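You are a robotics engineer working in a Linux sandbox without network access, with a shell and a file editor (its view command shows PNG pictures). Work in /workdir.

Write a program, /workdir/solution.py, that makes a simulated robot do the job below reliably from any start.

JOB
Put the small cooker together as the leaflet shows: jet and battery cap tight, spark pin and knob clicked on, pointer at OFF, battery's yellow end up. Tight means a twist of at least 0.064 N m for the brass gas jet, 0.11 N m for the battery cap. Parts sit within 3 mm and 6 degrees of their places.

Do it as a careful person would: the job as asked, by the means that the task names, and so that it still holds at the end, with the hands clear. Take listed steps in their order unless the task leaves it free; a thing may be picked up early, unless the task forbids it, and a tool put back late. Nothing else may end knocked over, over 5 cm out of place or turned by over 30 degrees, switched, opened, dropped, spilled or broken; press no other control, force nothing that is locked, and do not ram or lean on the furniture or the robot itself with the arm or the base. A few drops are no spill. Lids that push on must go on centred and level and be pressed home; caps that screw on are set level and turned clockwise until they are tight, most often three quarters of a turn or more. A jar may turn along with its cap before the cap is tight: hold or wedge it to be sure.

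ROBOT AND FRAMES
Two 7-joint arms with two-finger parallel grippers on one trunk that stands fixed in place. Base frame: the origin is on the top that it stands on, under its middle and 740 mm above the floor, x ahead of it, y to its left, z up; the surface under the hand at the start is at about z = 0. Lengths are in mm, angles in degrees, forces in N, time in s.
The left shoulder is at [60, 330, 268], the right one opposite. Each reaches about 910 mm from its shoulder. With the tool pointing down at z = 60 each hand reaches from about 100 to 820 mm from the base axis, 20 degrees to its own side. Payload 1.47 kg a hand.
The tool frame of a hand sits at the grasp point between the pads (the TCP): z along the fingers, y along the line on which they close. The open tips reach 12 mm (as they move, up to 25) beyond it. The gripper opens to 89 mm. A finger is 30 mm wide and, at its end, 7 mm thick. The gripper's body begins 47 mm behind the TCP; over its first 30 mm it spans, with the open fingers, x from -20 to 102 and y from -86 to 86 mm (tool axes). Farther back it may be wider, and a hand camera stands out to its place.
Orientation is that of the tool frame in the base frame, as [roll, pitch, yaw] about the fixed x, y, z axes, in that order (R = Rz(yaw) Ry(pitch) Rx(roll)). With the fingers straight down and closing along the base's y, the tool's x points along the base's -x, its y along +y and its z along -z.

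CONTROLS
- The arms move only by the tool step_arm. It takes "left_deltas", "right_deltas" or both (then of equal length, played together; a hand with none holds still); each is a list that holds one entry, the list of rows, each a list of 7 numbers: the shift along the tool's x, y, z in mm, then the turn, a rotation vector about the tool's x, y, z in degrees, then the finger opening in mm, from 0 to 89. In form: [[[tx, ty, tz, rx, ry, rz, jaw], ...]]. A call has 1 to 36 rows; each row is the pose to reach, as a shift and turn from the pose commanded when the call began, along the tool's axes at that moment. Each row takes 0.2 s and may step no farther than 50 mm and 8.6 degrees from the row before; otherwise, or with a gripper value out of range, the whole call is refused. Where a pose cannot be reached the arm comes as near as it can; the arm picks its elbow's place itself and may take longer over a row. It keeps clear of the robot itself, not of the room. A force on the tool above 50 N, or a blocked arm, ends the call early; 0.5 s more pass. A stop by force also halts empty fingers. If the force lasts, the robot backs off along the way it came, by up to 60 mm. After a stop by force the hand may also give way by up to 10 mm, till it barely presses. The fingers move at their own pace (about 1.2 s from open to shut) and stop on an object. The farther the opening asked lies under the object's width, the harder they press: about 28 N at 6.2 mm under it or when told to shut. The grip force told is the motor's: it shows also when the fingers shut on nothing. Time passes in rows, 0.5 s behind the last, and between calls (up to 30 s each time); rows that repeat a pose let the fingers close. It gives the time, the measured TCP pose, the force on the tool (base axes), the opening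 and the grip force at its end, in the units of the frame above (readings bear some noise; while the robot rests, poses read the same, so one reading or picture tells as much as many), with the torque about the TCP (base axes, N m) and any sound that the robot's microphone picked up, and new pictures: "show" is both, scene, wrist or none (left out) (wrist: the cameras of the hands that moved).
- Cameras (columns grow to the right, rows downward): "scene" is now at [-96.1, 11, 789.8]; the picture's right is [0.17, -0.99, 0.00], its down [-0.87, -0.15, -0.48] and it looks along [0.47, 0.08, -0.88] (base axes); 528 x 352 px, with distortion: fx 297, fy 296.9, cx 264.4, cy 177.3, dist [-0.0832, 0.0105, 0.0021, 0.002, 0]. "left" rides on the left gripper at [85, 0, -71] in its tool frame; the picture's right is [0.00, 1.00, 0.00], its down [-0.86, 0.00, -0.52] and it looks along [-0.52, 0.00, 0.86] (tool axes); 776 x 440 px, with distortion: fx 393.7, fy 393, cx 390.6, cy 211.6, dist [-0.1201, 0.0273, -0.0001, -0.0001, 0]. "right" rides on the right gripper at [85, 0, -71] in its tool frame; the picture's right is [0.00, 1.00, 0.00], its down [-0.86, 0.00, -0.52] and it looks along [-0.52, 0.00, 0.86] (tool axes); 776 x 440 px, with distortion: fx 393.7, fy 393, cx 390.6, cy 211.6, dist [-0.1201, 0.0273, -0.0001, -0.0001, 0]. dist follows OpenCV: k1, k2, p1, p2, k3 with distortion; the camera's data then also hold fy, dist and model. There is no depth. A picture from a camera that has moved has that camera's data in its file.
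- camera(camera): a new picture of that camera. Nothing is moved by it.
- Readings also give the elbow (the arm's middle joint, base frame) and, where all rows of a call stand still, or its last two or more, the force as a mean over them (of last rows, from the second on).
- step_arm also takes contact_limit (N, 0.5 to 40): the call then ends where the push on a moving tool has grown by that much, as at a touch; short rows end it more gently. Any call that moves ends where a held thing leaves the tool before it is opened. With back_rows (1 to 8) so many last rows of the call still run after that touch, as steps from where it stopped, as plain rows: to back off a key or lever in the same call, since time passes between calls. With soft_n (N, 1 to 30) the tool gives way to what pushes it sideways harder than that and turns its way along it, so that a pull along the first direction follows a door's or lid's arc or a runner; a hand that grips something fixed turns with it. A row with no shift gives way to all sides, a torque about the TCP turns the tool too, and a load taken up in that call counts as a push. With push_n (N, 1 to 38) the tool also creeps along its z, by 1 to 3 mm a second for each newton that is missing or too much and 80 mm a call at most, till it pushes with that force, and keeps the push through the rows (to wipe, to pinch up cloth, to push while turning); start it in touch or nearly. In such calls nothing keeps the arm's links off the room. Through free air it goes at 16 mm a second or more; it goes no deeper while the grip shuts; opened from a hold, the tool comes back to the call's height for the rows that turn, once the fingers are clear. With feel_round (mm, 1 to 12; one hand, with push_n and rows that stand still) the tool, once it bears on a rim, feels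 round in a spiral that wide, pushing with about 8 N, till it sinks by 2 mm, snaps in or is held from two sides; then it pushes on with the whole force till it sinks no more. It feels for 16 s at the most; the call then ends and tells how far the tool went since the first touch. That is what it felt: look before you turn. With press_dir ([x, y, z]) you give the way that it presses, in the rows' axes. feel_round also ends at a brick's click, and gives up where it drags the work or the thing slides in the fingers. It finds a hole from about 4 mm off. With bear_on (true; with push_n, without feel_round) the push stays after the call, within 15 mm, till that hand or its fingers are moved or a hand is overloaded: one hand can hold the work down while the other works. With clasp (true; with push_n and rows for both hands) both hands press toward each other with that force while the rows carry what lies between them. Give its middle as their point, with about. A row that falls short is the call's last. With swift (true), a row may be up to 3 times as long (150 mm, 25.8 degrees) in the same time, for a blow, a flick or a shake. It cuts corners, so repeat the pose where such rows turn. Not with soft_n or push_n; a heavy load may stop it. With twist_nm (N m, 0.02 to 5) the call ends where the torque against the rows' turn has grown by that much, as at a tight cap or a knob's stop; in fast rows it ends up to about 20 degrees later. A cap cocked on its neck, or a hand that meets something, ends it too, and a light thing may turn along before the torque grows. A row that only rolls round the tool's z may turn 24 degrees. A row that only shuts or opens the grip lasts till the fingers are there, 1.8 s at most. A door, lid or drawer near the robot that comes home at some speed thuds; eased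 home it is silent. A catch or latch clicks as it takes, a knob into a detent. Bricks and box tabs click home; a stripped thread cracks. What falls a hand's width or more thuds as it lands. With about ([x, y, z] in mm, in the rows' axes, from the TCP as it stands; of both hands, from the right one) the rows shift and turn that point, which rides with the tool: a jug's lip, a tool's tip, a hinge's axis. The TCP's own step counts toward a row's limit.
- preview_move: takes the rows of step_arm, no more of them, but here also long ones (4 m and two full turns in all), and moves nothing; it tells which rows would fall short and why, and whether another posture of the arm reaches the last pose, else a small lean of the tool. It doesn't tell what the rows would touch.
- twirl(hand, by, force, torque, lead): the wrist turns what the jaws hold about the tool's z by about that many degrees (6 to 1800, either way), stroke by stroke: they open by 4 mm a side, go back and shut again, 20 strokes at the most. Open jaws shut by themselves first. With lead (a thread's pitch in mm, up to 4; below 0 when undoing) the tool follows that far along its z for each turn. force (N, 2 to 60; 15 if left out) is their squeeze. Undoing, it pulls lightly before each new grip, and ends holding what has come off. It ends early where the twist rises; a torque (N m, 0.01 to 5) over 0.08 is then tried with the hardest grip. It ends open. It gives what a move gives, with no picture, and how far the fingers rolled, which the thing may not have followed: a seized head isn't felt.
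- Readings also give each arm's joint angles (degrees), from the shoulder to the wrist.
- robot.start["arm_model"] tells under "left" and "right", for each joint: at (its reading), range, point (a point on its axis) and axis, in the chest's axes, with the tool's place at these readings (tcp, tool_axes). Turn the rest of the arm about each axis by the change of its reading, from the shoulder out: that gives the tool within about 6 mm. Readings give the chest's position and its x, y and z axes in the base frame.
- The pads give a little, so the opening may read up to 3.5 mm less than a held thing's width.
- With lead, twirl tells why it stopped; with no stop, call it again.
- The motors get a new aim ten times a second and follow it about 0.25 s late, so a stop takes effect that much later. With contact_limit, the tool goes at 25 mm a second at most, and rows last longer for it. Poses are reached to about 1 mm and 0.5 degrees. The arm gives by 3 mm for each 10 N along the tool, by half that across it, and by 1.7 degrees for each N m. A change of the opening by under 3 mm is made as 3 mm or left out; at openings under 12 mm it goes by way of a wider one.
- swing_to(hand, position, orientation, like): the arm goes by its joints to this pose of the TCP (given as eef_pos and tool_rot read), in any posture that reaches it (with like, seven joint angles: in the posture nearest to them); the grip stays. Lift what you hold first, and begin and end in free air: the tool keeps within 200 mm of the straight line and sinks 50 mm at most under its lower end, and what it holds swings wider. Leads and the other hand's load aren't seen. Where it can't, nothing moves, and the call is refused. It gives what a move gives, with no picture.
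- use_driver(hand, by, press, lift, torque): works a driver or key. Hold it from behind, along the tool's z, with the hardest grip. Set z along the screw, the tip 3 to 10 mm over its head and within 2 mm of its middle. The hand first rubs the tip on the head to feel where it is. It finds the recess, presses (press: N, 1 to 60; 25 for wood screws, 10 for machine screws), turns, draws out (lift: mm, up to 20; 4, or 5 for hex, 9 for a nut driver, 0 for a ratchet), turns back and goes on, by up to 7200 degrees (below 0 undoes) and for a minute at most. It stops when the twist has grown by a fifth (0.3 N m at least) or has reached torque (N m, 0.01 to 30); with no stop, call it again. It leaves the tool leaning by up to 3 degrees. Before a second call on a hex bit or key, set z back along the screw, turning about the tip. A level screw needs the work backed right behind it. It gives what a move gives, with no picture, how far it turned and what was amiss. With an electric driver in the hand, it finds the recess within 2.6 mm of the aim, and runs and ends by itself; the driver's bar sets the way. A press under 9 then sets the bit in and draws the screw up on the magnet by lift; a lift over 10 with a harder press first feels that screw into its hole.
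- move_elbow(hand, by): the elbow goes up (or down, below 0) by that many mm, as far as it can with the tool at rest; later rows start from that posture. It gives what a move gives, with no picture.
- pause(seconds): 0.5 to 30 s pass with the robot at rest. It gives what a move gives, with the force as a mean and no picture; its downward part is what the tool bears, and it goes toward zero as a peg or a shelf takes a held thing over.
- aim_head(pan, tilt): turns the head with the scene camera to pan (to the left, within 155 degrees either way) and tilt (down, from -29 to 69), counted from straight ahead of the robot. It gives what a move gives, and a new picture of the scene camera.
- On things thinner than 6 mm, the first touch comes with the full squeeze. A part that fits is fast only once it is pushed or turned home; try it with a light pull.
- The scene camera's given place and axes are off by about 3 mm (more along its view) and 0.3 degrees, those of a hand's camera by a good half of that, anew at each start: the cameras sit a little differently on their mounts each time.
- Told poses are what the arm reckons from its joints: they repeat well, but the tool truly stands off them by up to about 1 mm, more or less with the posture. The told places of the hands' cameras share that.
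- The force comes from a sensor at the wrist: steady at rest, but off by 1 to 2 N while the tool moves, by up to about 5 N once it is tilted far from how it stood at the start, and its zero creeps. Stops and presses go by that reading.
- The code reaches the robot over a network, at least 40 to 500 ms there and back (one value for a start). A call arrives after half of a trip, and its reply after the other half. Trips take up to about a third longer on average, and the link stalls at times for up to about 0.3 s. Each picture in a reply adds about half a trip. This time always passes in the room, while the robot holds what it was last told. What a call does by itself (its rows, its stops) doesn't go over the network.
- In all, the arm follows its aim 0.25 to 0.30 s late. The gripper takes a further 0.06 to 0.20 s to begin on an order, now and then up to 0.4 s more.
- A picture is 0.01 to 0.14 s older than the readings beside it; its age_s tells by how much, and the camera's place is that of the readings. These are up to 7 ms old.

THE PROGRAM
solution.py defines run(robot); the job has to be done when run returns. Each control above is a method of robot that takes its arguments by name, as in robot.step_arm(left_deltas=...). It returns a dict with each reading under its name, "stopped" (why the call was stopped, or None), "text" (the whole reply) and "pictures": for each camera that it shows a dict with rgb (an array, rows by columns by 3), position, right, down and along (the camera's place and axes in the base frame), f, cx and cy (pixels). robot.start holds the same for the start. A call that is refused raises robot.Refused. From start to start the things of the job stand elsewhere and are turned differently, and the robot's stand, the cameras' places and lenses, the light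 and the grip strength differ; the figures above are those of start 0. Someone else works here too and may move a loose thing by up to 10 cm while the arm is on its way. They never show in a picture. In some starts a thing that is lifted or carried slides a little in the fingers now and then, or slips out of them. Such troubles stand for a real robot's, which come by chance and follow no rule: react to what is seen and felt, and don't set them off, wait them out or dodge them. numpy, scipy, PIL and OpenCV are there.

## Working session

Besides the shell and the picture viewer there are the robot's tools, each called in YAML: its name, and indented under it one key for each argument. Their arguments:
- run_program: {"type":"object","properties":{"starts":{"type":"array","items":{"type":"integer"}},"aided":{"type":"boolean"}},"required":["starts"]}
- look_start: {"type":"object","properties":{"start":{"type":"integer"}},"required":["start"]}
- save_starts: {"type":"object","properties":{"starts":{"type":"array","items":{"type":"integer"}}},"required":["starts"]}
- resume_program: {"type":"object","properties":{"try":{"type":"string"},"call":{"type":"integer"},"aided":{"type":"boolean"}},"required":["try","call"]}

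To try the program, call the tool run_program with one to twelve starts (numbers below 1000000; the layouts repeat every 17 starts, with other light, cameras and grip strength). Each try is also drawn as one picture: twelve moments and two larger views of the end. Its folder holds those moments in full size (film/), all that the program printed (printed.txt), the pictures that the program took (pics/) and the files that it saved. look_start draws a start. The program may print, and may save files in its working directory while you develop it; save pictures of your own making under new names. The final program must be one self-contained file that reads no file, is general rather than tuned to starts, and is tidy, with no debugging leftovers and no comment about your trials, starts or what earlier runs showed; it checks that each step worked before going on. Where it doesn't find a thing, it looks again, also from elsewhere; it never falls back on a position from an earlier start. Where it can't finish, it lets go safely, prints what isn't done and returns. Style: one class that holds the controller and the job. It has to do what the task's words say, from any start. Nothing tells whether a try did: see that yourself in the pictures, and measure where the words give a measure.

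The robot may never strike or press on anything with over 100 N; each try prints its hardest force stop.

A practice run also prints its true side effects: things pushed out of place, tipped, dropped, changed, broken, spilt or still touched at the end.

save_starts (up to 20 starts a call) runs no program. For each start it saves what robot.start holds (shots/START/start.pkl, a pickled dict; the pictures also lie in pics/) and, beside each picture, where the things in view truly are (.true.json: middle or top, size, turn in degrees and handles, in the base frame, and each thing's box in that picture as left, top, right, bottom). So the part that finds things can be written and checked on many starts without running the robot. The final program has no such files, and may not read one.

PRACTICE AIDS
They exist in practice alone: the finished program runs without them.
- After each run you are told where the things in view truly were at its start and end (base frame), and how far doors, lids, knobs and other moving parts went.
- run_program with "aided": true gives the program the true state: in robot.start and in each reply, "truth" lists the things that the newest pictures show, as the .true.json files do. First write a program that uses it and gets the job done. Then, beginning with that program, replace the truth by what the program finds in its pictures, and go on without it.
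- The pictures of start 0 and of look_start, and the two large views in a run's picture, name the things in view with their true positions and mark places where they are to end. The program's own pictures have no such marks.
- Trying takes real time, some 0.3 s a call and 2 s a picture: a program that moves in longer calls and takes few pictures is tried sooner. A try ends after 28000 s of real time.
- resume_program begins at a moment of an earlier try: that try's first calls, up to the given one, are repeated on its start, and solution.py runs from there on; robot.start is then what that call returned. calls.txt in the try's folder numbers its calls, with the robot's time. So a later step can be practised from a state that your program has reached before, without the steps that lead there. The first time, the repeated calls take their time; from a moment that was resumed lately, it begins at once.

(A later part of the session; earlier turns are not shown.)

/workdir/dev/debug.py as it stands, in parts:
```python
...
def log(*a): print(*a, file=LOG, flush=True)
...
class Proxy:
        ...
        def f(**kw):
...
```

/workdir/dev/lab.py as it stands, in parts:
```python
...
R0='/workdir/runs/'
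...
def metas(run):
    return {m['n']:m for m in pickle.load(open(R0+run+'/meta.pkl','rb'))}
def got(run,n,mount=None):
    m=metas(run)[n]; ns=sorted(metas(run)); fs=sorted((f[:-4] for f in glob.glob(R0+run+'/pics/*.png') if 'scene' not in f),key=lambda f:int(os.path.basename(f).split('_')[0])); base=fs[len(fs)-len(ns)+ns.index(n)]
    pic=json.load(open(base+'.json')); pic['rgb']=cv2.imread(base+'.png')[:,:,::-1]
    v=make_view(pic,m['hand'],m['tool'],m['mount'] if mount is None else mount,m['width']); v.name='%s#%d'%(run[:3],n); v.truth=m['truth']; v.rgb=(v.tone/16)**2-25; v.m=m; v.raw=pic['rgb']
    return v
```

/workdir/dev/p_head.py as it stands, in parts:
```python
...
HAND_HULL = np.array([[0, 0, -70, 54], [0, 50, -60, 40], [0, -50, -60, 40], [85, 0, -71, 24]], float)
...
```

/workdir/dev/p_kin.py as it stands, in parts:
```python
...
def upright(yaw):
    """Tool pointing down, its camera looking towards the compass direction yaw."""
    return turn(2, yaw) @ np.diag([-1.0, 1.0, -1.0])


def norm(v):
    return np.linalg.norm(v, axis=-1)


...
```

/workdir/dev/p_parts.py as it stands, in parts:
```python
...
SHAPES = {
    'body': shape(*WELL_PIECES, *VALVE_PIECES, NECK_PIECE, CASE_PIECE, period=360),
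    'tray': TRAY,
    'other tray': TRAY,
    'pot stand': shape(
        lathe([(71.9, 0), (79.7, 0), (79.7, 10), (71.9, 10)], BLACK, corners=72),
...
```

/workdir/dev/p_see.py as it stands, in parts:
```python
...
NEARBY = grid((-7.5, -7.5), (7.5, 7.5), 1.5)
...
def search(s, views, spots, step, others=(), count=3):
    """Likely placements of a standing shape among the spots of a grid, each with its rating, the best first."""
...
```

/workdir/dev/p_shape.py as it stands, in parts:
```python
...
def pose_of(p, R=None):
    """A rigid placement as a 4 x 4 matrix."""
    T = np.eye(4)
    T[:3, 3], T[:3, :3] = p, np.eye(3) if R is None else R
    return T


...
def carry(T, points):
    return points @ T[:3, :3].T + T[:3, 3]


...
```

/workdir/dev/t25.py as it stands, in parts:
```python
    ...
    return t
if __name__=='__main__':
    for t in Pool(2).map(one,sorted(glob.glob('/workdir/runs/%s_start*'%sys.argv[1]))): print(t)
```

```bash
cd /workdir/dev; f() { echo "== $1 $2"; ./lg 38 $1 "$2" 400 | grep -v "False \[\|^STEP" | cut -c1-135 | grep -v "see.*True.*, [0-9]*\]$" | head -$3; }; f 107 crown 14; f 104 "pot stand" 14; f 102 "flame ring" 7; f 111 "flame ring" 7; f 118 "drip ring" 6; f 109 knob 6; f 115 jet 12; f 107 jet 6
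```

```text
== 107 crown
 plan crown m 0.8 to [256.4 113.3 96.1] left [8.8 0. 33.4] lean 12 cost 509 1.1s
 see crown 0.67 True [252. 358.8 4. ] err [-1. 0.8 -0. ] tt 0 [254]
 grip crown False
 look_at [251.7 358.7 4. ] {'crown': [0.35, np.float64(0.32), np.float64(0.28)]}
 plan crown m 0.8 to [256.4 113.3 96.1] left [8.8 0. 33.4] lean 12 cost 508 1.1s
 see crown 0.67 True [252.1 358.9 4. ] err [-0.9 0.9 -0. ] tt 0 [270]
 grip crown True
 held crown [8.3 0. 32.9] was [8.6 0. 33.2] lean [-0. -0.9 0. ] err [-0.6 0.3 0.6] tt 0
 held crown [8.3 0.1 32.9] was [8.3 0. 32.9] lean [-0. -0. 0.] err [-0.6 0.9 0.9] tt 1
 enter crown True foot 96.4 calls 1
 home crown True 0.30 [0.2 1. 0. 0. -0. -0. ] err [-0.6 1.1 -0. ] tt 0
== 104 pot stand
 plan pot stand m 0.8 to [245.7 41.9 70.1] left [-45. 0. 64.6] lean 0 cost 389 0.0s
 see pot stand 0.77 True [375.1 393.1 4. ] yaw10.1 err [-0.9 0.1 -0. ] yaw0.1 tt 0 [370]
 grip pot stand True
 see pot stand 0.67 True [387.8 383.8 4.2] yaw8.9 err [-1.2 -0.2 0.2] yaw-0.1 tt 0 [382]
 plan pot stand m 0.8 to [245.7 41.9 70.1] left [-45. 0. 64.6] lean 0 cost 385 0.1s
 see pot stand 0.78 True [387.9 384.3 4.1] yaw8.9 err [-1.1 0.3 0.1] yaw-0.1 tt 0 [385]
 grip pot stand True
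 held pot stand [-43.3 -0. 67.1] was [-45. 0. 65.] lean [0.1 2.7 -0. ] err [0.1 0.6 5.1] yaw0.1 tt 3
 SLID pot stand [1.1 0.4 7.1] 3
 held pot stand [-43.2 -0. 67.1] was [-43.3 -0. 67.1] lean [-0. 0. -0.] err [-0.6 0.6 0.7] yaw0.1 tt 0
 enter pot stand True foot 70.2 calls 1
 home pot stand True 0.56 [0.6 -0.1 0. -0. -0. -0.1] err [0.2 0.8 -0.1] yaw0.2 tt 0
== 102 flame ring
 plan flame ring m 0.8 to [278.7 139.5 84.1] left [-0. 0. 31.3] lean 0 cost 469 0.9s
 see flame ring 0.79 True [220.9 400.8 4. ] err [-1.1 -0.2 -0. ] tt 2 [213]
 see flame ring 0.84 True [251.8 451.2 3.7] err [-0.2 0.2 -0.3] tt 0 [215]
 grip flame ring False
 plan flame ring m 0.8 to [278.7 139.5 84.1] left [-0. 0. 31.3] lean 0 cost 224 0.4s
 see flame ring 0.82 True [251.5 450.7 3.9] err [-0.5 -0.3 -0.1] tt 0 [222]
 grip flame ring True
== 111 flame ring
 plan flame ring m 0.8 to [249.8 184. 84.2] left [-0. 0. 31.3] lean 0 cost 470 0.7s
 see flame ring 0.83 True [106.3 496.6 0. ] err [0.3 -0.4 0. ] tt 0 [205]
 grip flame ring True
 see flame ring 0.85 True [105.6 496.2 0. ] yaw-90.0 err [0.6 -0.8 0. ] tt 0 [217]
 plan flame ring m 0.8 to [249.8 184. 84.2] left [-0. 0. 31.3] lean 0 cost 417 0.5s
 see flame ring 0.82 True [105.4 496.4 0. ] yaw-90.0 err [0.4 -0.6 0. ] tt 0 [220]
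 grip flame ring True
== 118 drip ring
 plan drip ring m 0.8 to [330.7 -4.5 70.1] right [-0. 68. 29.6] lean 0 cost 28 0.5s
 see drip ring 0.80 True [405.7 -308.9 3.8] err [-0.3 -0.9 -0.2] tt 0 [192]
 grip drip ring True
 TRAVEL False right [52. -18. 0. 145. 0. 52. -78.] [14. -32. -3. 156. -2. 56. -48.]
 look_at [340. -288.2 5. ] {'drip ring': [0.35, np.float64(0.54), np.float64(0.44), np.float64(0.34)]}
 plan drip ring m 0.8 to [330.7 -4.5 70.1] right [-0. 68. 29.6] lean 0 cost 27 0.6s
== 109 knob
 plan knob m 0.8 to [172.8 137.2 79.7] right [-0. 0. 39.4] lean 0 cost 241 0.1s
 see knob 0.85 True [259.9 -229.3 4. ] yaw60.2 err [-0.1 -0.3 0. ] yaw0.2 tt 0 [281]
 grip knob True
 held knob [-0.6 0. 39.2] was [-0.1 0. 39.2] lean [-0. 0. 0.] err [0.1 -1.3 -0.1] yaw0.3 tt 0
 refused 296 swing_to
 refused 297 swing_to
== 115 jet
 plan jet m 0.8 to [294.8 -117.6 57. ] right [-0. 0. 28.] lean 0 cost 70 1.4s
 see jet 0.79 True [301.2 -537.2 4. ] yaw28.5 err [-0.8 0.8 0. ] yaw-0.5 tt 0 [86]
 see jet 0.58 True [365.2 -518.4 4. ] yaw-18.3 err [-1.8 -0.4 -0. ] yaw0.7 tt 0 [88]
 grip jet False
 plan jet m 0.8 to [294.8 -117.6 57. ] right [10. 0. 28.] lean 0 cost 145 1.1s
 see jet 0.74 True [390.9 -511.2 4. ] yaw40.6 err [-1.1 -0.2 0. ] yaw-0.4 tt 0 [94]
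 grip jet False
 plan jet m 0.8 to [294.8 -117.6 57. ] right [-0. 0. 28.] lean 0 cost 181 2.2s
 see jet 0.76 True [391.1 -510.9 4. ] yaw41.5 err [-0.9 0.1 -0. ] yaw0.5 tt 0 [100]
 grip jet True
 held jet [-0.2 0. 28.1] was [-0.1 0. 28.1] lean [0. -0. 0.] err [-0.3 -0.6 0.4] tt 1
 held jet [-0.2 0.1 28.1] was [-0.2 0. 28.1] lean [0. -0. -0.] err [0.3 -0.7 -0.2] tt 0
== 107 jet
 plan jet m 0.8 to [256.4 113.3 57. ] right [-0. 0. 28.] lean 0 cost 173 0.7s
 see jet 0.76 True [301.1 -302.8 4. ] yaw34.3 err [-0.9 0.2 -0. ] yaw-0.7 tt 0 [101]
 grip jet False
 look_at [301.1 -302.8 4. ] {'jet': [0.35]}
 plan jet m 0.8 to [256.4 113.3 57. ] right [-0. 0. 28.] lean 0 cost 141 0.8s
 see jet 0.78 True [303.8 -235.2 4. ] yaw35.9 err [-1.2 -0.2 -0. ] yaw-1.1 tt 0 [115]
```

```bash
cd /workdir/dev; ./lg 38 107 crown 24 all | cut -c1-140; ./lg 38 115 jet 30 all | sed -n 9,26p | cut -c1-140; ./lg 38 118 "drip ring" 60 all | sed -n 13,34p | cut -c1-140; ./lg 38 109 knob 60 all | sed -n 14,44p | cut -c1-140
```

```text
STEP crown call 251 real 730
 plan crown m 0.8 to [256.4 113.3 96.1] left [8.8 0. 33.4] lean 12 cost 509 1.1s
 #252 t562 l swing [279.1 359. 175.4] yaw-180 tilt12 F [0.4 0.6 -0.7] Tz0.01 w88.8 [-7 -38 0 157 -1 73 -6] 
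 #253 t563 l [279.3 358.8 175.5] yaw180 tilt12 F [0.4 0.8 -0.8] Tz0.01 w49.6 
 #254 look
 see crown 0.67 True [252. 358.8 4. ] err [-1. 0.8 -0. ] tt 0 [254]
 #255 t566 l [259.5 358.6 85. ] yaw-180 tilt12 F [0.4 0.7 -0.4] Tz0.02 w46.8 
 #256 look
 see crown 0.68 True [251.7 358.7 4. ] err [-1.3 0.7 0. ] tt 0 [254, 256]
 #257 t570 l [250.2 358.6 38.3] yaw-180 tilt12 F [0. 0.8 -0.8] Tz0.02 w46.8 {cl6} [-7 -22 0 174 -2 41 -5] 
 #258 look
 see crown 0.58 False [251.8 358.4 4.2] err [-1.2 0.4 0.2] tt 0 [254, 256, 258]
 grip crown False
 #259 t572 l [250.4 358.6 38.4] yaw-180 tilt12 F [-0.1 0.8 -0.9] Tz0.01 w46.8 [-7 -22 0 174 -2 41 -5] 
 #260 t573 l [254.4 358.9 58.2] yaw-180 tilt12 F [0.3 0.7 -1. ] Tz0.00 w46.8 [-7 -27 0 172 -2 46 -6] 
 #261 t575 l [282.3 358.6 189.9] yaw-180 tilt12 F [-0.1 1. -0.6] Tz0.02 w46.8 
 look_at [251.7 358.7 4. ] {'crown': [0.35, np.float64(0.32), np.float64(0.28)]}
 #262 t577 l swing [276.3 383.2 179.4] yaw-135 F [0.3 0.9 -0.8] Tz-0.02 w46.8 [-16 -52 2 165 1 67 30] 
 #263 t579 l [276.3 383.4 180.5] yaw-135 F [0.2 0.9 -0.9] Tz-0.02 w88.8 
 #264 look
 #265 t582 l swing [276.3 333.8 179.7] yaw135 F [0.2 1. -0.6] Tz-0.03 w88.8 [1 -54 -2 166 -2 68 -44] 
 #266 t583 l [276.3 333.9 179.7] yaw135 F [0.2 1. -0.6] Tz-0.03 w88.8 
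 #267 look
 see crown 0.64 True [251.8 359.1 4. ] err [-1.2 1.1 -0. ] tt 0 [264, 267]
 see jet 0.28 False [301.3 -537.2 4. ] yaw28.5 err [-65.7 -19.2 -0. ] yaw-12.5 tt 0 [86, 88]
 see jet 0.58 True [365.2 -518.4 4. ] yaw-18.3 err [-1.8 -0.4 -0. ] yaw0.7 tt 0 [88]
 grip jet False
 #89 t161 r [301.2 -537. 86.7] yaw119 F [0. -0.2 -0.2] Tz-0.01 w24.1 
 #90 t162 r [301.4 -537.2 106.8] yaw119 F [0. -0.2 -0.3] Tz0.01 w24.1 
 #91 t164 r [301.3 -537. 190.2] yaw119 F [0. -0.1 -0.5] Tz-0.01 w24.1 
 plan jet m 0.8 to [294.8 -117.6 57. ] right [10. 0. 28.] lean 0 cost 145 1.1s
 #92 t166 r swing [359. -510.7 167.9] yaw132 F [-0.2 0.1 -0.2] Tz0.00 w24.1 [-28 -19 -3 146 -1 52 18] 
 #93 t167 r [358.7 -510.9 167.9] yaw132 F [-0.1 0. -0.1] Tz0.01 w50.2 
 #94 look
 see jet 0.06 False [365.5 -519.6 4. ] yaw-19.4 err [-26.5 -8.6 -0. ] yaw-0.4 tt 0 [94]
 see jet 0.74 True [390.9 -511.2 4. ] yaw40.6 err [-1.1 -0.2 0. ] yaw-0.4 tt 0 [94]
 grip jet False
 #95 t170 r [358.7 -510.9 167.9] yaw132 F [-0.2 0. -0.1] Tz0.00 w24.1 
 #96 t171 r [358.7 -510.4 187.8] yaw132 F [0.1 -0.1 -0.5] Tz-0.01 w24.1 
 #97 t172 r [358.5 -510.5 208.3] yaw132 F [-0.1 -0.2 0. ] Tz0.00 w24.1 
 plan jet m 0.8 to [294.8 -117.6 57. ] right [-0. 0. 28.] lean 0 cost 181 2.2s
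 #98 t174 r swing [391. -511.1 167.8] yaw-169 F [-0.2 0.1 -0.2] Tz0.00 w24.1 [-25 -13 -4 141 -1 52 -38] 
 see drip ring 0.77 True [405.9 -309. 3.9] err [-0.1 -1. -0.1] tt 0 [192, 194, 196]
 #197 t420 r [346.7 -275.1 33.1] yaw-120 F [0.1 -0.1 0.5] Tz-0.02 w5.6 
 grip drip ring True
 #198 t422 r [347. -275.4 49.7] yaw-120 F [0. 0. -0.5] Tz-0.02 w5.6 {cl10} 
 #199 t423 r [346.9 -275.2 169.3] yaw-120 F [0.4 -0.1 0.1] Tz-0.03 w2.8 
 #200 t424 r swing [347.3 -275. 169.4] yaw-120 F [0.2 -0.2 0.1] Tz-0.03 w0.0 STOP e held thing left the tool; the commanded pose is now the 
 TRAVEL False right [52. -18. 0. 145. 0. 52. -78.] [14. -32. -3. 156. -2. 56. -48.]
 #201 t425 r [347.3 -275.1 169.4] yaw-120 F [0. -0.1 0.7] Tz-0.02 w0.0 
 #202 t427 r [347.3 -275.1 169.3] yaw-120 F [0. 0. 0.4] Tz-0.03 w14.0 
 #203 t428 r [346.9 -275.6 190. ] yaw-120 F [-0.1 -0.1 0.4] Tz-0.03 w14.0 
 #204 t429 r [347.3 -275.1 209.9] yaw-120 F [-0.1 -0.2 -0.1] Tz-0.03 w14.0 
 #205 t431 r [347.4 -275.2 209.7] yaw-120 F [0.2 -0.2 0.1] Tz-0.03 w88.8 
 #206 look
 see drip ring 0.06 False [406.2 -308.7 4. ] yaw-119.8 err [68.2 -24.7 0. ] tt 4 [206]
 look_at [340. -288.2 5. ] {'drip ring': [0.35, np.float64(0.54), np.float64(0.44), np.float64(0.34)]}
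 #207 t433 r swing [364.2 -263.1 179.4] yaw-135 F [-0.1 -0.3 0.1] Tz-0.02 w88.8 [11 -28 1 152 1 56 -33] 
 #208 t434 r [364.9 -264. 180.4] yaw-135 F [0. -0.1 0.1] Tz-0.02 w88.8 
 #209 look
 #210 t437 r swing [364.9 -313. 180.1] yaw135 F [0.4 0.1 0.4] Tz-0.02 w88.8 [3 -30 0 153 0 57 48] 
 #211 t438 r [364.9 -312.8 180.1] yaw135 F [0.2 0.2 0.3] Tz-0.02 w88.8 
 #212 look
 see drip ring 0.65 True [337.3 -283.1 8.1] tilt3.9 err [-0.8 0.5 4.1] tt 4 [209, 212]
 grip knob True
 #287 t555 r [260.2 -229.3 59.7] yaw60 F [-0.2 0. -0.1] Tz0.00 w12.0 {cl10} [26 -32 1 177 1 34 146] 
 #288 t557 r [259.6 -229.2 179. ] yaw60 F [-0.1 -0.1 0.2] Tz0.00 w12.0 
 #289 t561 r swing [172.6 137.5 188.9] yaw-83 F [-0.1 0.1 0. ] Tz0.00 w12.0 [68 4 8 118 -1 57 -20] 
 #290 t562 r [173. 137.3 189.1] yaw-83 F [-0.1 0. 0.1] Tz0.01 w12.0 
 #291 look
 held knob [-0.6 0. 39.2] was [-0.1 0. 39.2] lean [-0. 0. 0.] err [0.1 -1.3 -0.1] yaw0.3 tt 0
 see body 0.76 True [318.8 102.6 0.1] yaw-172.9 err [0.7 -0.4 0.1] yaw0.1 tt 0 [291]
 seat knob [172.8 137.1 79.7] body-based [173.4 136.8 79.8] true [172.8 137.6 79.7]
 #292 t563 r [173.2 137.5 187.8] yaw-83 F [-0.3 0.2 0.1] Tz0.01 w12.0 {cl8} 
 #293 t564 r [173.2 137.6 188. ] yaw-83 F [-0.3 0.1 0.1] Tz0.01 w12.0 
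 #294 t566 r swing [355.5 -278. 240.2] yaw154 F [-0.2 0.1 0.1] Tz-0.01 w12.0 [7 -35 2 146 1 69 35] 
 #295 t569 r swing [534.9 -221.6 367.2] yaw-129 tilt65 F [-0.4 0. 0.4] Tz0.03 w12.0 [-6 -28 12 143 -84 4 63] 
 refused 296 swing_to
 refused 297 swing_to
 #298 t571 r swing [496.9 -171.8 325.4] yaw-110 tilt60 F [-0.5 -0.1 0.5] Tz0.03 w12.0 [-10 -27 15 144 -102 -13 65] 
 #299 t572 r swing [429. -164.5 266.1] yaw-101 tilt45 F [-0.1 0.2 0.4] Tz0.01 w12.0 [-12 -25 16 142 -128 -28 77] 
 #300 t574 r swing [267.1 -292.9 209.9] yaw-94 F [-0.1 0. 0. ] Tz0.01 w12.0 [-21 -22 23 140 -170 -61 90] 
 refused 301 swing_to
 #302 t576 r swing [320.8 -85.1 235. ] yaw-91 tilt11 F [-0.3 0.1 0.5] Tz0.01 w12.0 [37 8 -3 108 -167 -66 119] 
 #303 t578 r swing [172.9 137.5 189.1] yaw-83 F [-0.2 0. 0. ] Tz0.02 w12.0 [94 37 -30 76 -162 -72 146] 
 #304 t579 r [173.2 137.2 189.2] yaw-83 F [-0.2 -0.1 0. ] Tz0.03 w12.0 
 #305 look
 held knob [-0.5 -0. 39.2] was [-0.6 0. 39.2] lean [-0. 0. 0.] err [0.2 -0.3 0. ] yaw0.1 tt 0
 see body 0.77 True [318.8 103. 0.1] yaw-172.8 err [0.7 -0. 0.1] yaw0.2 tt 0 [305]
 seat knob [172.7 137.4 79.7] body-based [173.4 137.1 79.8] true [172.8 137.6 79.7]
 #306 t580 r [173.2 137.2 184.7] yaw-83 F [-0.1 0.1 0.1] Tz0.02 w12.0 {cl8} 
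 #307 t581 r [173.3 137.3 185. ] yaw-83 F [-0.3 0.1 0.3] Tz0.01 w12.0 
 #308 t582 r [173.3 137.3 184.9] yaw-83 F [-0.2 0.1 0.1] Tz0.01 w12.0 
 #309 t583 r [173.3 137.3 184.9] yaw-83 F [-0.2 0. 0.2] Tz0.02 w12.0 
 refused 310 swing_to
```

```bash
cd /workdir/dev; cat > t37.py <<'E'
from lab import *
import re
num=lambda s:np.array(s.split(),float)
rows={}; near=[]
for d in sorted(glob.glob(R0+'03[458]_start*')):
    surv=True
    for l in open(d+'/log.txt'):
        if l.startswith('STEP'): surv=False; st=l[5:15]
        m=re.match(r'  see (.*?) (\d\.\d\d) (True|False) .*? err \[(.*?)\].*\[(.*?)\]$',l)
        if m and '035' not in d:
            e=num(m[4]); good=norm(e[:2])<(15 if surv else 6)
            rows.setdefault((m[1],'survey' if surv else 'close',good),[]).append(float(m[2]))
        m=re.match(r'\s+#(\d+) t\d+ (l|r) (\S+) \[(.*?)\] yaw(-?\d+) tilt(\d+)',l)
        if m and int(m[6])<2:
            T=pose_of(num(m[4]),upright(float(m[5]))); o=np.array([60,330 if m[2]=='r' else -330,268])
            g=norm(carry(T,HAND_HULL[:,:3])-o)-HAND_HULL[:,3]
            near.append((g.min(),d[-12:],m[1],m[2],m[4],m[5],g.argmin()))
for n in SHAPES:
    out=n.ljust(12)
    for ph in ('survey','close'):
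        t=np.sort(rows.get((n,ph,True),[0])); f=np.sort(rows.get((n,ph,False),[0]))
        out+=' | %s true %s med %.2f false %s'%(ph,t[:3],np.median(t),f[-2:])
    print(out)
seen=set()
for x in sorted(near):
    if x[1] not in seen and x[0]<175: seen.add(x[1]); print('%.0f'%x[0],*x[1:])
E
python3 t37.py
```

```text
body         | survey true [0.45 0.5  0.53] med 0.59 false [0] | close true [0.48 0.5  0.52] med 0.75 false [0]
tray         | survey true [0] med 0.00 false [0] | close true [0] med 0.00 false [0]
other tray   | survey true [0] med 0.00 false [0] | close true [0] med 0.00 false [0]
pot stand    | survey true [0.68 0.68 0.69] med 0.74 false [0] | close true [0.67 0.71 0.71] med 0.79 false [0.17]
drip ring    | survey true [0.6  0.64 0.64] med 0.71 false [0] | close true [0.58 0.6  0.63] med 0.73 false [0.34 0.61]
collar       | survey true [0.55 0.63 0.66] med 0.85 false [0] | close true [0.67 0.81 0.84] med 0.93 false [0]
flame ring   | survey true [0.53 0.56 0.61] med 0.79 false [0] | close true [0.74 0.75 0.76] med 0.84 false [0.06 0.32]
burner cup   | survey true [0.6  0.62 0.64] med 0.69 false [0] | close true [0.2  0.6  0.62] med 0.79 false [0.2  0.35]
knob         | survey true [0.43 0.59 0.59] med 0.65 false [0] | close true [0.7  0.7  0.71] med 0.79 false [0]
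battery cap  | survey true [0.26 0.54 0.62] med 0.77 false [0.39] | close true [0.62 0.63 0.65] med 0.81 false [0]
crown        | survey true [0.69 0.71 0.72] med 0.81 false [0] | close true [0.58 0.58 0.62] med 0.78 false [0]
battery      | survey true [0.15 0.29 0.45] med 0.60 false [0.16] | close true [0.66 0.67 0.7 ] med 0.78 false [0]
jet          | survey true [0.44 0.55 0.58] med 0.61 false [0] | close true [0.58 0.63 0.67] med 0.76 false [0.28 0.4 ]
spark pin    | survey true [0.32 0.33 0.36] med 0.49 false [0.27 0.36] | close true [0.5  0.51 0.51] med 0.64 false [0]
98 s/035_start9 4800 l  207.  -193.1  190.4 60 3
100 038_start111 358 l  207.  -193.7  176.4 60 3
112 /035_start14 468 l  247.3 -242.5  176.7 0 3
118 /034_start16 308 l  243.9 -248.7  164.5 120 1
119 /034_start10 367 r 124.2 141.2 188.9 48 1
123 /034_start15 277 l  248.7 -256.4  179.7 83 1
123 038_start117 322 l  248.5 -255.5  179.3 83 1
125 038_start109 289 r 172.6 137.5 188.9 -83 3
127 038_start108 362 l  246.9 -224.7  176.7 120 1
130 s/034_start1 283 l  195.7 -207.1  179.9 -127 0
135 /034_start17 274 l  233.6 -258.3  179.4 -142 0
136 038_start114 248 l  182.4 -160.8  164.7 0 2
137 s/034_start3 254 r 142.9 134.4 190.5 165 2
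143 /034_start11 136 r 176.8 155.4 193.3 163 2
150 038_start104 257 l  232.  -213.2  164.2 -180 1
153 038_start118 269 r 217.4 197.3 173.4 120 0
154 /034_start14 304 l  247.5 -242.6  176.6 -165 0
```

```bash
cd /workdir; awk '/#292 /{exit} /refused/{n++} END{print n+0}' runs/038_start109/log.txt; grep -n " 56[0-4]\.[0-9] s" runs/038_start109/calls.txt; awk '/#292 /{exit} / l swing/{l=$0} END{print l}' runs/038_start109/log.txt | cut -c1-160; ./dev/lg 38 109 knob 200 all | sed -n 45,75p | grep -v "see\|seat" | cut -c1-130; cat > solution.py <<'E'
import numpy as np
def run(robot):
    o = robot.start
    print({k: o[k] for k in o if 'joint' in k or 'pos' in k or 'elbow' in k})
    o = robot.preview_move(right_deltas=[[[0, 0, 15 * k, 0, 0, 0, 0] for k in range(1, 4)]])
    print(o['text'][:900])
E
```

```text
0
289:289 560.8 s swing_to
290:290 561.9 s step_arm
291:291 562.0 s camera
292:292 563.1 s step_arm
293:293 564.1 s step_arm
   #256 t507 l swing [299.5 436.5 299.8] yaw-90 tilt0 F [ 0.3  0.2 -0.2] Tz-0.01 w88.8     [-24 -44   0 142   0  82  66] 
 #311 t585 r swing [320.6 -86.5 232.3] yaw-119 tilt12 F [-0.1 0. 0.2] Tz0.01 w12.0 [38 8 -5 109 -166 -66 146] 
 #312 t587 r swing [267.2 -293.9 210. ] yaw-150 F [0. 0. 0.2] Tz0.01 w12.0 [-18 -22 21 140 -171 -60 147] 
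 refused 313 swing_to
 #314 t589 r swing [391.7 -144.5 252.3] yaw176 tilt44 F [-0.4 0.2 0.4] Tz0.01 w12.0 [-8 -29 17 146 -128 -29 146] 
 refused 315 swing_to
 #316 t591 r swing [442.8 -133.8 304.9] yaw143 tilt58 F [-0.5 0.3 0.4] Tz-0.02 w12.0 [-2 -33 14 149 -109 -13 149] 
 #317 t592 r swing [471.5 -164.7 339.1] yaw115 tilt64 F [-0.3 0.2 0.7] Tz-0.01 w12.0 [3 -37 12 152 -85 3 147] 
 #318 t595 r swing [259.4 -229.2 178.9] yaw59 F [0. 0. 0.2] Tz0.01 w12.0 [26 -52 1 165 0 66 147] 
 #319 t596 r [259.8 -228.8 93.6] yaw60 F [0.2 -0.1 -0.1] Tz0.01 w12.0 [25 -41 2 175 2 46 146] 
 #320 t600 r [260.1 -229.6 43.2] yaw60 F [0. 0. 0.4] Tz0.01 w12.0 {cl3} STOP [25 -27 3 178 2 28 146] 
 #321 t602 r [260.1 -229.6 43.2] yaw60 F [-0.1 0. 0.3] Tz0.02 w20.9 [25 -27 3 178 2 28 146] 
 #322 t603 r [259.8 -229.6 63.4] yaw60 F [-0.3 0. 0.2] Tz0.01 w20.9 [25 -34 3 177 3 36 146] 
 #323 t605 r [259.8 -229.7 190.2] yaw60 F [-0.3 -0.1 0.2] Tz0.02 w20.9 
 #324 t607 r [259.9 -229.8 190. ] yaw60 F [-0.1 0.1 0.2] Tz0.01 w88.8 
 #325 look
 plan knob m 0.8 to [173.4 137.1 79.8] right [0. -0. 39.4] lean 0 cost 279 0.1s
 #326 t612 r swing [259.9 -230.1 179.9] yaw-120 F [-0.2 0. 0.4] Tz0.01 w88.8 [28 -52 -1 165 -1 67 -33] 
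 #327 t614 r [259.9 -230.1 179.9] yaw-120 F [-0.2 -0.1 0.5] Tz0.01 w49.9 
 #328 look
 #329 t616 r [259.5 -230. 87.4] yaw-120 F [-0.2 -0.1 0.3] Tz0.01 w20.9 [27 -39 -1 176 -1 44 -32] 
 #330 look
 #331 t619 r [259.8 -230. 43.4] yaw-120 F [-0.3 0.1 0.3] Tz0.02 w20.9 {cl6} [27 -27 -1 178 -1 29 -32] 
 #332 look
 #333 t622 r [259.8 -229.9 43.5] yaw-120 F [-0.4 0.1 0.4] Tz0.01 w12.0 [27 -27 -1 178 -1 29 -32] 
 grip knob True
 #334 t623 r [260. -229.7 59.3] yaw-120 F [-0.1 -0.1 0. ] Tz0.00 w12.0 {cl10} [27 -32 -1 177 -1 35 -32] 
 #335 t626 r [259.5 -230.1 179.2] yaw-120 F [-0.1 0.1 -0.1] Tz0.01 w12.0 
```

resume_program:
  try: "038_start109"
  call: 291

```text
start 109: the program ran to its end; ended at 562 s after 1 calls; force stops 0; side effects: gs knob is still touched; picture: runs/039_start109/film.png
truly, at the start (base frame, mm): small cooker body middle [262.0, 96.0, 45.0], turned -173.0 degrees; burner cup middle [155.0, 509.0, 21.0], turned 97.0 degrees; drip ring middle [402.0, -216.0, 10.0], turned -96.0 degrees; brass flame ring middle [253.0, 382.0, 14.0], turned -90.0 degrees; burner crown middle [253.0, 308.0, 13.0], turned -90.0 degrees; round pot stand middle [398.0, 390.0, 29.0], turned -90.0 degrees; knob collar middle [236.0, -148.0, 9.0], turned 135.0 degrees; ignition battery middle [435.0, -335.0, 29.0], turned -96.0 degrees; brass gas jet middle [296.0, -321.0, 14.0], turned 84.0 degrees; spark pin middle [366.0, -328.0, 26.0], turned 84.0 degrees; flame knob middle [260.0, -229.0, 18.0], turned -30.0 degrees; battery cap middle [231.0, -315.0, 17.0], turned 84.0 degrees; leaflet middle [618.0, 85.0, 133.0], turned -90.0 degrees; fittings tray middle [344.0, -241.0, 9.0], turned -96.0 degrees; burner tray middle [353.0, 390.0, 7.0],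 turned -90.0 degrees
truly, at the end (base frame, mm): small cooker body middle [261.0, 96.0, 45.0], turned -173.0 degrees; burner cup middle [319.0, 103.0, 71.0], turned 0.0 degrees; drip ring middle [320.0, 103.0, 76.0], turned -73.0 degrees; brass flame ring middle [319.0, 103.0, 94.0], turned 127.0 degrees; burner crown middle [319.0, 103.0, 105.0], turned -128.0 degrees; round pot stand middle [398.0, 390.0, 29.0], turned -90.0 degrees; knob collar middle [173.0, 137.0, 75.0], turned 127.0 degrees; flame knob middle [173.0, 138.0, 164.0], turned -173.0 degrees; battery cap middle [231.0, -315.0, 17.0], turned 84.0 degrees; burner tray middle [353.0, 390.0, 7.0], turned -90.0 degrees
{'left_eef_pos': [300.0, 436.3, 299.8], 'left_joint angles': [-24.1, -43.7, 0.1, 141.5, 0.1, 81.9, 65.9], 'left_elbow': [-89.9, 263.0, 515.9], 'right_eef_pos': [173.2, 137.7, 189.1], 'right_joint angles': [68.5, 4.5, 8.1, 118.4, -0.8, 57.2, -20.3], 'right_elbow': [80.0, -257.9, 556.0], 'chest position': [0.0, -0.1, 267.9]}
right hand would fall short: row 1, 2, 3 (row 1: the arm would meet the other arm; short by 14.0 mm and 0.0 degrees; another posture of the arm reaches the last pose)
```

```bash
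cd /workdir/dev; cat > t38.py <<'E'
from lab import *
from multiprocessing import Pool
K=('knob','battery cap','crown')
def one(run):
    M=metas(run); out={}
    mount={m['hand']:m['mount'] for m in M.values()}
    sv=[got(run,n,mount[M[n]['hand']]) for n in sorted(M)[:8]]
    for true in K:
        ns=[n for n in sorted(M) if M[n]['cur']==true][:3]
        T=M[ns[0]]['places'].get(true)
        if T is None: continue
        vs=[got(run,n) for n in ns]
        for tag,views in (('sv',sv),('c1',vs[:1]),('c3',vs)):
            for h in K:
                r=search(SHAPES[h],views,T[:3,3]+NEARBY,1.5,(),1); out[true,tag,h]=r[0][0] if r else 0
    return out
if __name__=='__main__':
    R=Pool(2).map(one,sorted(os.path.basename(r) for r in glob.glob(R0+'038_*')+glob.glob(R0+'034_*')))
    for true in K:
        for tag in ('sv','c1','c3'):
            A=np.array([[r[true,tag,h] for h in K] for r in R if (true,tag,true) in r]); i=K.index(true)
            print(true.ljust(12),tag,'true low',np.sort(A[:,i])[:3],'max',A.max(0),'least lead over',(A[:,i:i+1]-A).min(0))
E
time python3 t38.py
```

```text
multiprocessing.pool.RemoteTraceback: 
"""
Traceback (most recent call last):
  File "/workdir/dev/t38.py", line 10, in one
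    T=M[ns[0]]['places'].get(true)
        ~~^^^
IndexError: list index out of range
"""

The above exception was the direct cause of the following exception:

Traceback (most recent call last):
  File "/workdir/dev/t38.py", line 18, in <module>
    R=Pool(2).map(one,sorted(os.path.basename(r) for r in glob.glob(R0+'038_*')+glob.glob(R0+'034_*')))
IndexError: list index out of range

real	0m54.627s
user	1m39.786s
sys	0m1.135s
```

```bash
cd /workdir/dev; ls; cat mk; cat p_head.py p_parts.py 2>/dev/null || ls -la
```

```text
bak34
bak35
base.py
debug.py
e.py
e1.py
ed.py
exp.py
geo.py
kin.py
lab.py
last
lg
m33.pkl
mk
mounts.pkl
old
old_lab.py
old_see.py
p_head.py
p_job.py
p_kin.py
p_motion.py
p_parts.py
p_see.py
p_shape.py
pv
sheet.py
t1.py
t10.py
t11.py
t12.py
t13.py
t14.py
t15.py
t16.py
t17.py
t18.py
t19.py
t2.py
t20.py
t21.py
t22.py
t23.py
t24.py
t25.py
t26.py
t27.py
t28.py
t29.py
t3.py
t30.py
t31.py
t32.py
t33.py
t34.py
t35.py
t36.py
t37.py
t38.py
t4.py
t5.py
t6.py
t7.py
t8.py
t9.py
#!/bin/bash
# mk [final | RESUME_PKL [STOP_AT]]
cd /workdir; cat dev/p_head.py dev/p_kin.py dev/p_shape.py dev/p_parts.py dev/p_see.py dev/p_motion.py dev/p_job.py > solution.py
if [ "$1" != final ]; then sed "s/eval(os.environ.get(.X., .TOPPLE_SET.))/${TOP:-dict()}/" dev/debug.py >> solution.py; echo "RESUME='$1'; STOP_AT='$2'" >> solution.py; fi
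python3 -m py_compile solution.py; python3 -m pyflakes solution.py 2>/dev/null | head
from itertools import permutations
from types import SimpleNamespace

import cv2
import numpy as np
from numpy.linalg import inv
from scipy.spatial.transform import Rotation

HANDS = ('left', 'right')
OPEN = 89.0
UNFIT = 5000
# Seconds after which no new try at a step is begun.
STEP_TIME = 700
COLUMN_RADIUS, SHOULDER_RADIUS, OTHER_ARM_RADIUS = 62, 80, 178
# Balls (x, y, z, radius) in the tool frame that hold the gripper and its camera.
HAND_HULL = np.array([[0, 0, -70, 54], [0, 50, -60, 40], [0, -50, -60, 40], [85, 0, -71, 24]], float)
JOINT_ROOM = np.array([45, 20, 30, 12, 12, 15, 20])
JOINT_WEIGHT = np.array([4, 4, 4, 15, 6, 6, 4])

GREY, BRASS, RED, BLACK, BLUE, MIRROR = range(6)
CANVAS = (900, 510)

# Heights of a tray's floor, of the cooker's deck, and of a part's foot while it is carried.
TRAY_FLOOR, DECK, CARRY = 4, 70, 140
# Where a camera looks straight down from: first all over the table, then closer for what is still missing.
SURVEY = [(x, y, 420) for y, row in ((480, (220, 400)), (190, (400, 230)), (-380, (230, 400)), (-90, (400, 230))) for x in row]
CLOSE_LOOKS = [(x, y, 290) for y in range(-560, 700, 190) for x in (250, 420)]
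DOWNWARD = np.array([[0, 1, 0], [1, 0, 0], [0, 0, -1]], float)




def jaws(width):
    """Both fingers and their links at an opening, in the tool frame."""
    tip = tip_reach(width)
    cuts = ((0, 0, 0), (0, 15, 7.5), (17, 15, 8.5), (17.5, 15, 13), (38, 15, 17), (50, 17, 27), (66, 17, 42), (66, 0, 0))
    return shape(*(loft([[(x, side * (width / 2 + y), tip - back) for x, y in ((-a, 0), (a, 0), (a, b), (-a, b))]
                         for back, a, b in cuts], BLACK, 50) for side in (1, -1)))


def hand_gap(tool, shut, opened, points):
    """How far the hand stays from points while it comes down to a pose and works between two openings."""
    x, y, z = carry(inv(tool), points).T
    tip, half = tip_reach(shut), opened / 2
    boxes = ((-15, 15, shut / 2, half + 8, tip), (-15, 15, shut / 2, half + 17, tip - 17),
             (-15, 15, shut / 2, half + 27, tip - 38), (-17, 17, shut / 2, half + 42, tip - 46), (-45, 105, -86, 86, -47))
    return min(np.max([back - x, x - front, inner - np.abs(y), np.abs(y) - outer, z - end], axis=0).min()
               for back, front, inner, outer, end in boxes)


# ---------------------------------------------------------------- the cooker

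# The body's frame has its origin under the middle of the well; OFF lies towards its y from the valve.
POST, VALVE, NECK = (0, 37.2), (140, -52), (140, 55)
CASE = rings([(9, 10), (9, 64.5), (6.6, DECK)], at=(45, 0), spread=(135.6, 95.6))
WELL_PIECES = (
    lathe([(47.8, 45), (47.8, 70), (46.4, 76), (44.8, 76), (44.8, 49.9), (10.1, 49.9), (9, 56.2), (0, 56.2), (0, 45)]),
    lathe([(0, 56.2), (3, 56.2), (3, 63.5), (2, 64.5), (0, 64.5)], BRASS, corners=16),
    lathe([(0, 50), (1.8, 50), (1.8, 61), (0, 61)], at=POST, corners=16))
VALVE_PIECES = (
    lathe([(0, 70), (8, 70), (8, 76.5), (6.4, 78), (0, 78)], at=VALVE, corners=24),
    lathe([(0, 78), (2.8, 78), (2.8, 89.2), (2, 90), (0, 90)], BRASS, at=VALVE, corners=16))
NECK_PIECE = lathe([(7.6, 70), (11.1, 70), (11.1, 76), (7.6, 76)], BLACK, at=NECK, corners=32)
CASE_PIECE = loft(np.concatenate([CASE, rings([(47.8, DECK), (47.8, 10)])]), GREY, 6, 0.03)
TRAY = shape(loft(rings([(15, 0), (15, 13.7), (14, 13.7), (14, TRAY_FLOOR)], corners=16, spread=(109.7, 134.7)), MIRROR, 4), period=180)
PRONG = [(72.3, 10), (82.5, 10), (82.5, 49.8), (34.3, 49.8), (34.3, 41.9), (72.3, 33.7)]
SOCKETS = {'well': shape(*WELL_PIECES), 'valve': shape(*VALVE_PIECES), 'neck': shape(NECK_PIECE)}

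# All things, standing on their feet, in the order in which they are looked for.
SHAPES = {
    'body': shape(*WELL_PIECES, *VALVE_PIECES, NECK_PIECE, CASE_PIECE, period=360),
    'tray': TRAY,
    'other tray': TRAY,
    'pot stand': shape(
        lathe([(71.9, 0), (79.7, 0), (79.7, 10), (71.9, 10)], BLACK, corners=72),
        *(plate(PRONG, 4.5, BLACK, yaw, (76, 45)) for yaw in (45, 135, 225, 315)), period=90),
    'drip ring': shape(
        lathe([(48.9, 0), (70.2, 0), (70.2, 11.5), (68.7, 11.5), (68.7, 1), (50.7, 1), (50.7, 11.5), (48.9, 11.5)], corners=72)),
    'collar': shape(lathe([(8.6, 0), (26, 0), (26, 8), (8.6, 8.3)], RED)),
    'flame ring': shape(
        lathe([(10.8, 0), (23, 0), (23, 7), (29, 7), (29, 14.9), (25.6, 17.9), (21, 19), (10.8, 19.1)], BRASS)),
    'burner cup': shape(
        lathe([(10.8, 0), (17, 0), (17, 29), (29.1, 29), (29.1, 41), (24.2, 41), (24.2, 34), (10.8, 34)])),
    'knob': shape(
        lathe([(0, 0), (18.9, 0), (18.8, 12), (0, 12)], BLACK),
        plate([(-18.5, 12), (18.5, 12), (18.3, 25), (17.4, 26.5), (-17.4, 26.5), (-18.3, 25)], 11.4, BLACK),
        plate([(2.2, 26.5), (16.6, 26.5), (16.6, 27), (2.2, 27)], 3.1, GREY), period=360),
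    'battery cap': shape(lathe([(0, 0), (16.8, 0), (16.8, 18.6), (16, 23.4), (13, 24.6), (0, 25)], BLACK)),
    'crown': shape(
        lathe([(0, 0), (10, 0), (10, 7), (18.8, 7), (19.25, 13.8), (18.8, 15.1), (17.5, 16), (15, 16.5), (0, 17.5)], BLACK)),
    'battery': shape(
        lathe([(0, 0), (6.9, 0), (6.9, 33.6), (0, 33.6)], BLUE, corners=24),
        lathe([(0, 33.6), (6.9, 33.6), (6.9, 48.4), (0, 48.4)], BRASS, corners=24),
        lathe([(0, 48.4), (2.65, 48.4), (2.65, 50), (0, 50)], corners=16)),
    'jet': shape(
        lathe([(0, 0), (7.35, 0), (7.35, 12), (0, 12)], BRASS, corners=6),
        lathe([(0, 12), (6.75, 12), (6.75, 15), (3, 19), (0, 19)], BRASS, corners=24), period=60),
    'spark pin': shape(
        lathe([(0, 0), (5.8, 0), (5.8, 31), (5.3, 32.6), (3, 36), (0, 36)], corners=24),
        lathe([(0, 36), (0.9, 36), (0.9, 43), (0, 43)], corners=16)),
}
DECK_SHAPE = shape(CASE_PIECE)
# What keeps two of the parts upright on their tray.
HOLDERS = {'battery': shape(lathe([(7.3, 0), (11.3, 0), (11.3, 14), (7.3, 14)], BLACK, corners=32)),
           'spark pin': shape(lathe([(0, 0), (1.8, 0), (1.8, 10), (0, 10)], corners=16))}
TRAYS = ('tray', 'other tray')
# What parts may stand on: its name, its middle and half sizes, and its height.
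FLOORS = [(tray, (0, 0), (124, 149), TRAY_FLOOR) for tray in TRAYS] + [('body', (45, 0), (144, 104), DECK)]
LEAST_RATING = dict.fromkeys(SHAPES, 0.42) | {'body': 0.3, 'spark pin': 0.38, 'battery': 0.35, 'tray': 0.55, 'other tray': 0.55, 'crown': 0.58, 'battery cap': 0.55}
SURE_RATING = 0.55
LOOKALIKES = (('knob', 'battery cap', 'crown'), ('battery', 'jet'))


def step(base, at, seated, entered, rim, width, tips, rolls=(0,), offsets=((0, 0), (7, 0), (-7, 0)), leans=(12, 22),
         play=9, yaw=0, period=0, click=0, lead=0, twist=0):
    """One step of the leaflet.

    The part goes onto base, at a point of the body, turned by yaw and any number of periods. Its foot is at the height
    seated when it is home, under entered once it has found its way, and at rim at most when it has missed. The fingers
    take it where it is width wide, with their tips that far above its foot, and stand open by play around it; the hand
    has one of the rolls against it, and one of the offsets or leans. It may need a force to click on, or have a thread.
    Its holds are its poses in the tool frame, each with a cost."""
    reach = tip_reach(width)
    tools = [(8 * abs(x), pose_of([x, y, tips + reach], upright(0))) for x, y in offsets]
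    tools += [(20 * lean, pose_of([-7, 0, tips - 1], upright(0) @ turn(1, -lean)) @ pose_of([-14, 0, -reach])) for lean in leans]
    holds = [(cost, inv(spun(way) @ tool)) for cost, tool in tools for way in rolls]
    return SimpleNamespace(base=base, seat=pose_of([*at, seated], turn(2, yaw)), seated=seated, entered=entered, rim=rim,
                           width=width, play=play, holds=holds, period=period, click=click, lead=lead, twist=twist)


STEPS = {
    'jet': step('well', (0, 0), 57, 62.5, 65, 14.7, 3, [30], [(x, 0) for x in (0, 5, -5, 10, -10)], lead=1, twist=0.1),
    'spark pin': step('well', POST, 50, 56, 62, 11.9, 11, [0], [(-11.5, 0)], (), play=5.5, yaw=90, period=360, click=20),
    'burner cup': step('well', (0, 0), 50, 53, 77, 58, 29),
    'drip ring': step('well', (0, 0), 70, 73, 77, 4.5, 5, [0], [(0, 68), (0, -68)], ()),
    'flame ring': step('burner cup', (0, 0), 84, 86.4, 92, 57.5, 10),
    'crown': step('flame ring', (0, 0), 96, 99, 104, 37.6, 9),
    'collar': step('valve', VALVE, 70, 73.5, 91, 52, 2, play=8),
    'knob': step('valve', VALVE, 79.7, 85, 91, 12.1, 14.5, [0, 180], leans=(), yaw=90, period=360, click=22),
    'battery': step('neck', NECK, 40, 50, 77, 13.9, 38),
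    'battery cap': step('neck', NECK, 70, 77.5, 91, 32.5, 12, lead=2, twist=0.17),
    'pot stand': step('drip ring', (0, 0), 70, 75, 83, 4.6, 40, [45], [(45, 0), (-45, 0)], (), play=12, period=90),
}
FEEL_PATTERN = [np.zeros(3), *(1.1 * heading(np.arange(0, 360, 60))), *(2.3 * heading(np.arange(30, 390, 40)))]


def fallen(name, tilt, high, low):
    """A part that has fallen over by tilt, as a shape of its own with the part's pose in it and its holds.

    The fingers take it at some heights along its axis: the high ones let it be stood up, the low ones only moved,
    as does a hold by its ends."""
    s, T = SHAPES[name], pose_of([0, 0, 0], turn(1, tilt))
    T[:3, 3] = -at_height(carry(T, s.middle), carry(T, s.points)[:, 2].min())
    lying = shape(placed_piece(s, T), period=360)

    def holds(along, width, yaw, aside=0):
        x, _, z = carry(T, np.array([0, 0, along]))
        return [inv(pose_of([x, aside, max(2, z - 8) + tip_reach(width)], upright(way))) for way in (yaw, yaw + 180)]

    lying.part = T
    lying.holds, lying.other_holds = ([(8 * abs(along - high[0]), hold) for along in heights
                                       for hold in holds(along, STEPS[name].width, 0)] for heights in (high, low))
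    if tilt == 90:
        lying.other_holds += [(300 + 8 * abs(y), hold) for y in (0, 11, -11) for hold in holds(s.height / 2, s.height, 90, y)]
    return lying


FALLEN = {
    'jet': [fallen('jet', 90, [17.5], [6, -5])],
    'spark pin': [fallen('spark pin', 90, [20, 28, 36], [12, 4, -5])],
    'burner cup': [fallen('burner cup', tilt, [35, 43, 27], []) for tilt in (67.5, 84)],
    'battery': [fallen('battery', 90, [28, 19, 38, 48], [10, 0])],
    'battery cap': [fallen('battery cap', 90, [18, 25], [10, 0])],
}
# Where in the body's frame a fallen part is stood up again, with the hand level beside the deck.
DECK_EDGE = [pose_of([x, y, DECK], turn(2, yaw) @ turn(1, 5)) for x, y, yaws in (
    (-78, 83, (0, -45, -90)), (-78, -83, (0, 45, 90)), (85, 83, (-60, -90, -120)), (85, -83, (60, 90, 120)),
    (168, 0, (150, 180, 210))) for yaw in yaws]


def turns(place, period):
    """A place turned by each period, or by small steps for a round thing."""
    return [place @ spun(yaw) for yaw in np.arange(0, 360, period or 15)]


def drawn_back(tool, by):
    """A tool's pose so much higher: back along its fingers, or straight up if they point sideways."""
    return tool @ pose_of([0, 0, by / tool[2, 2]]) if tool[2, 2] < -0.8 else raised(tool, by)


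def above(tool, hold):
    """A tool's pose drawn back so far that the part that it holds so can be carried."""
    return drawn_back(tool, max(70, CARRY - (tool @ hold)[2, 3]) + 60 * (1 + tool[2, 2]))
```

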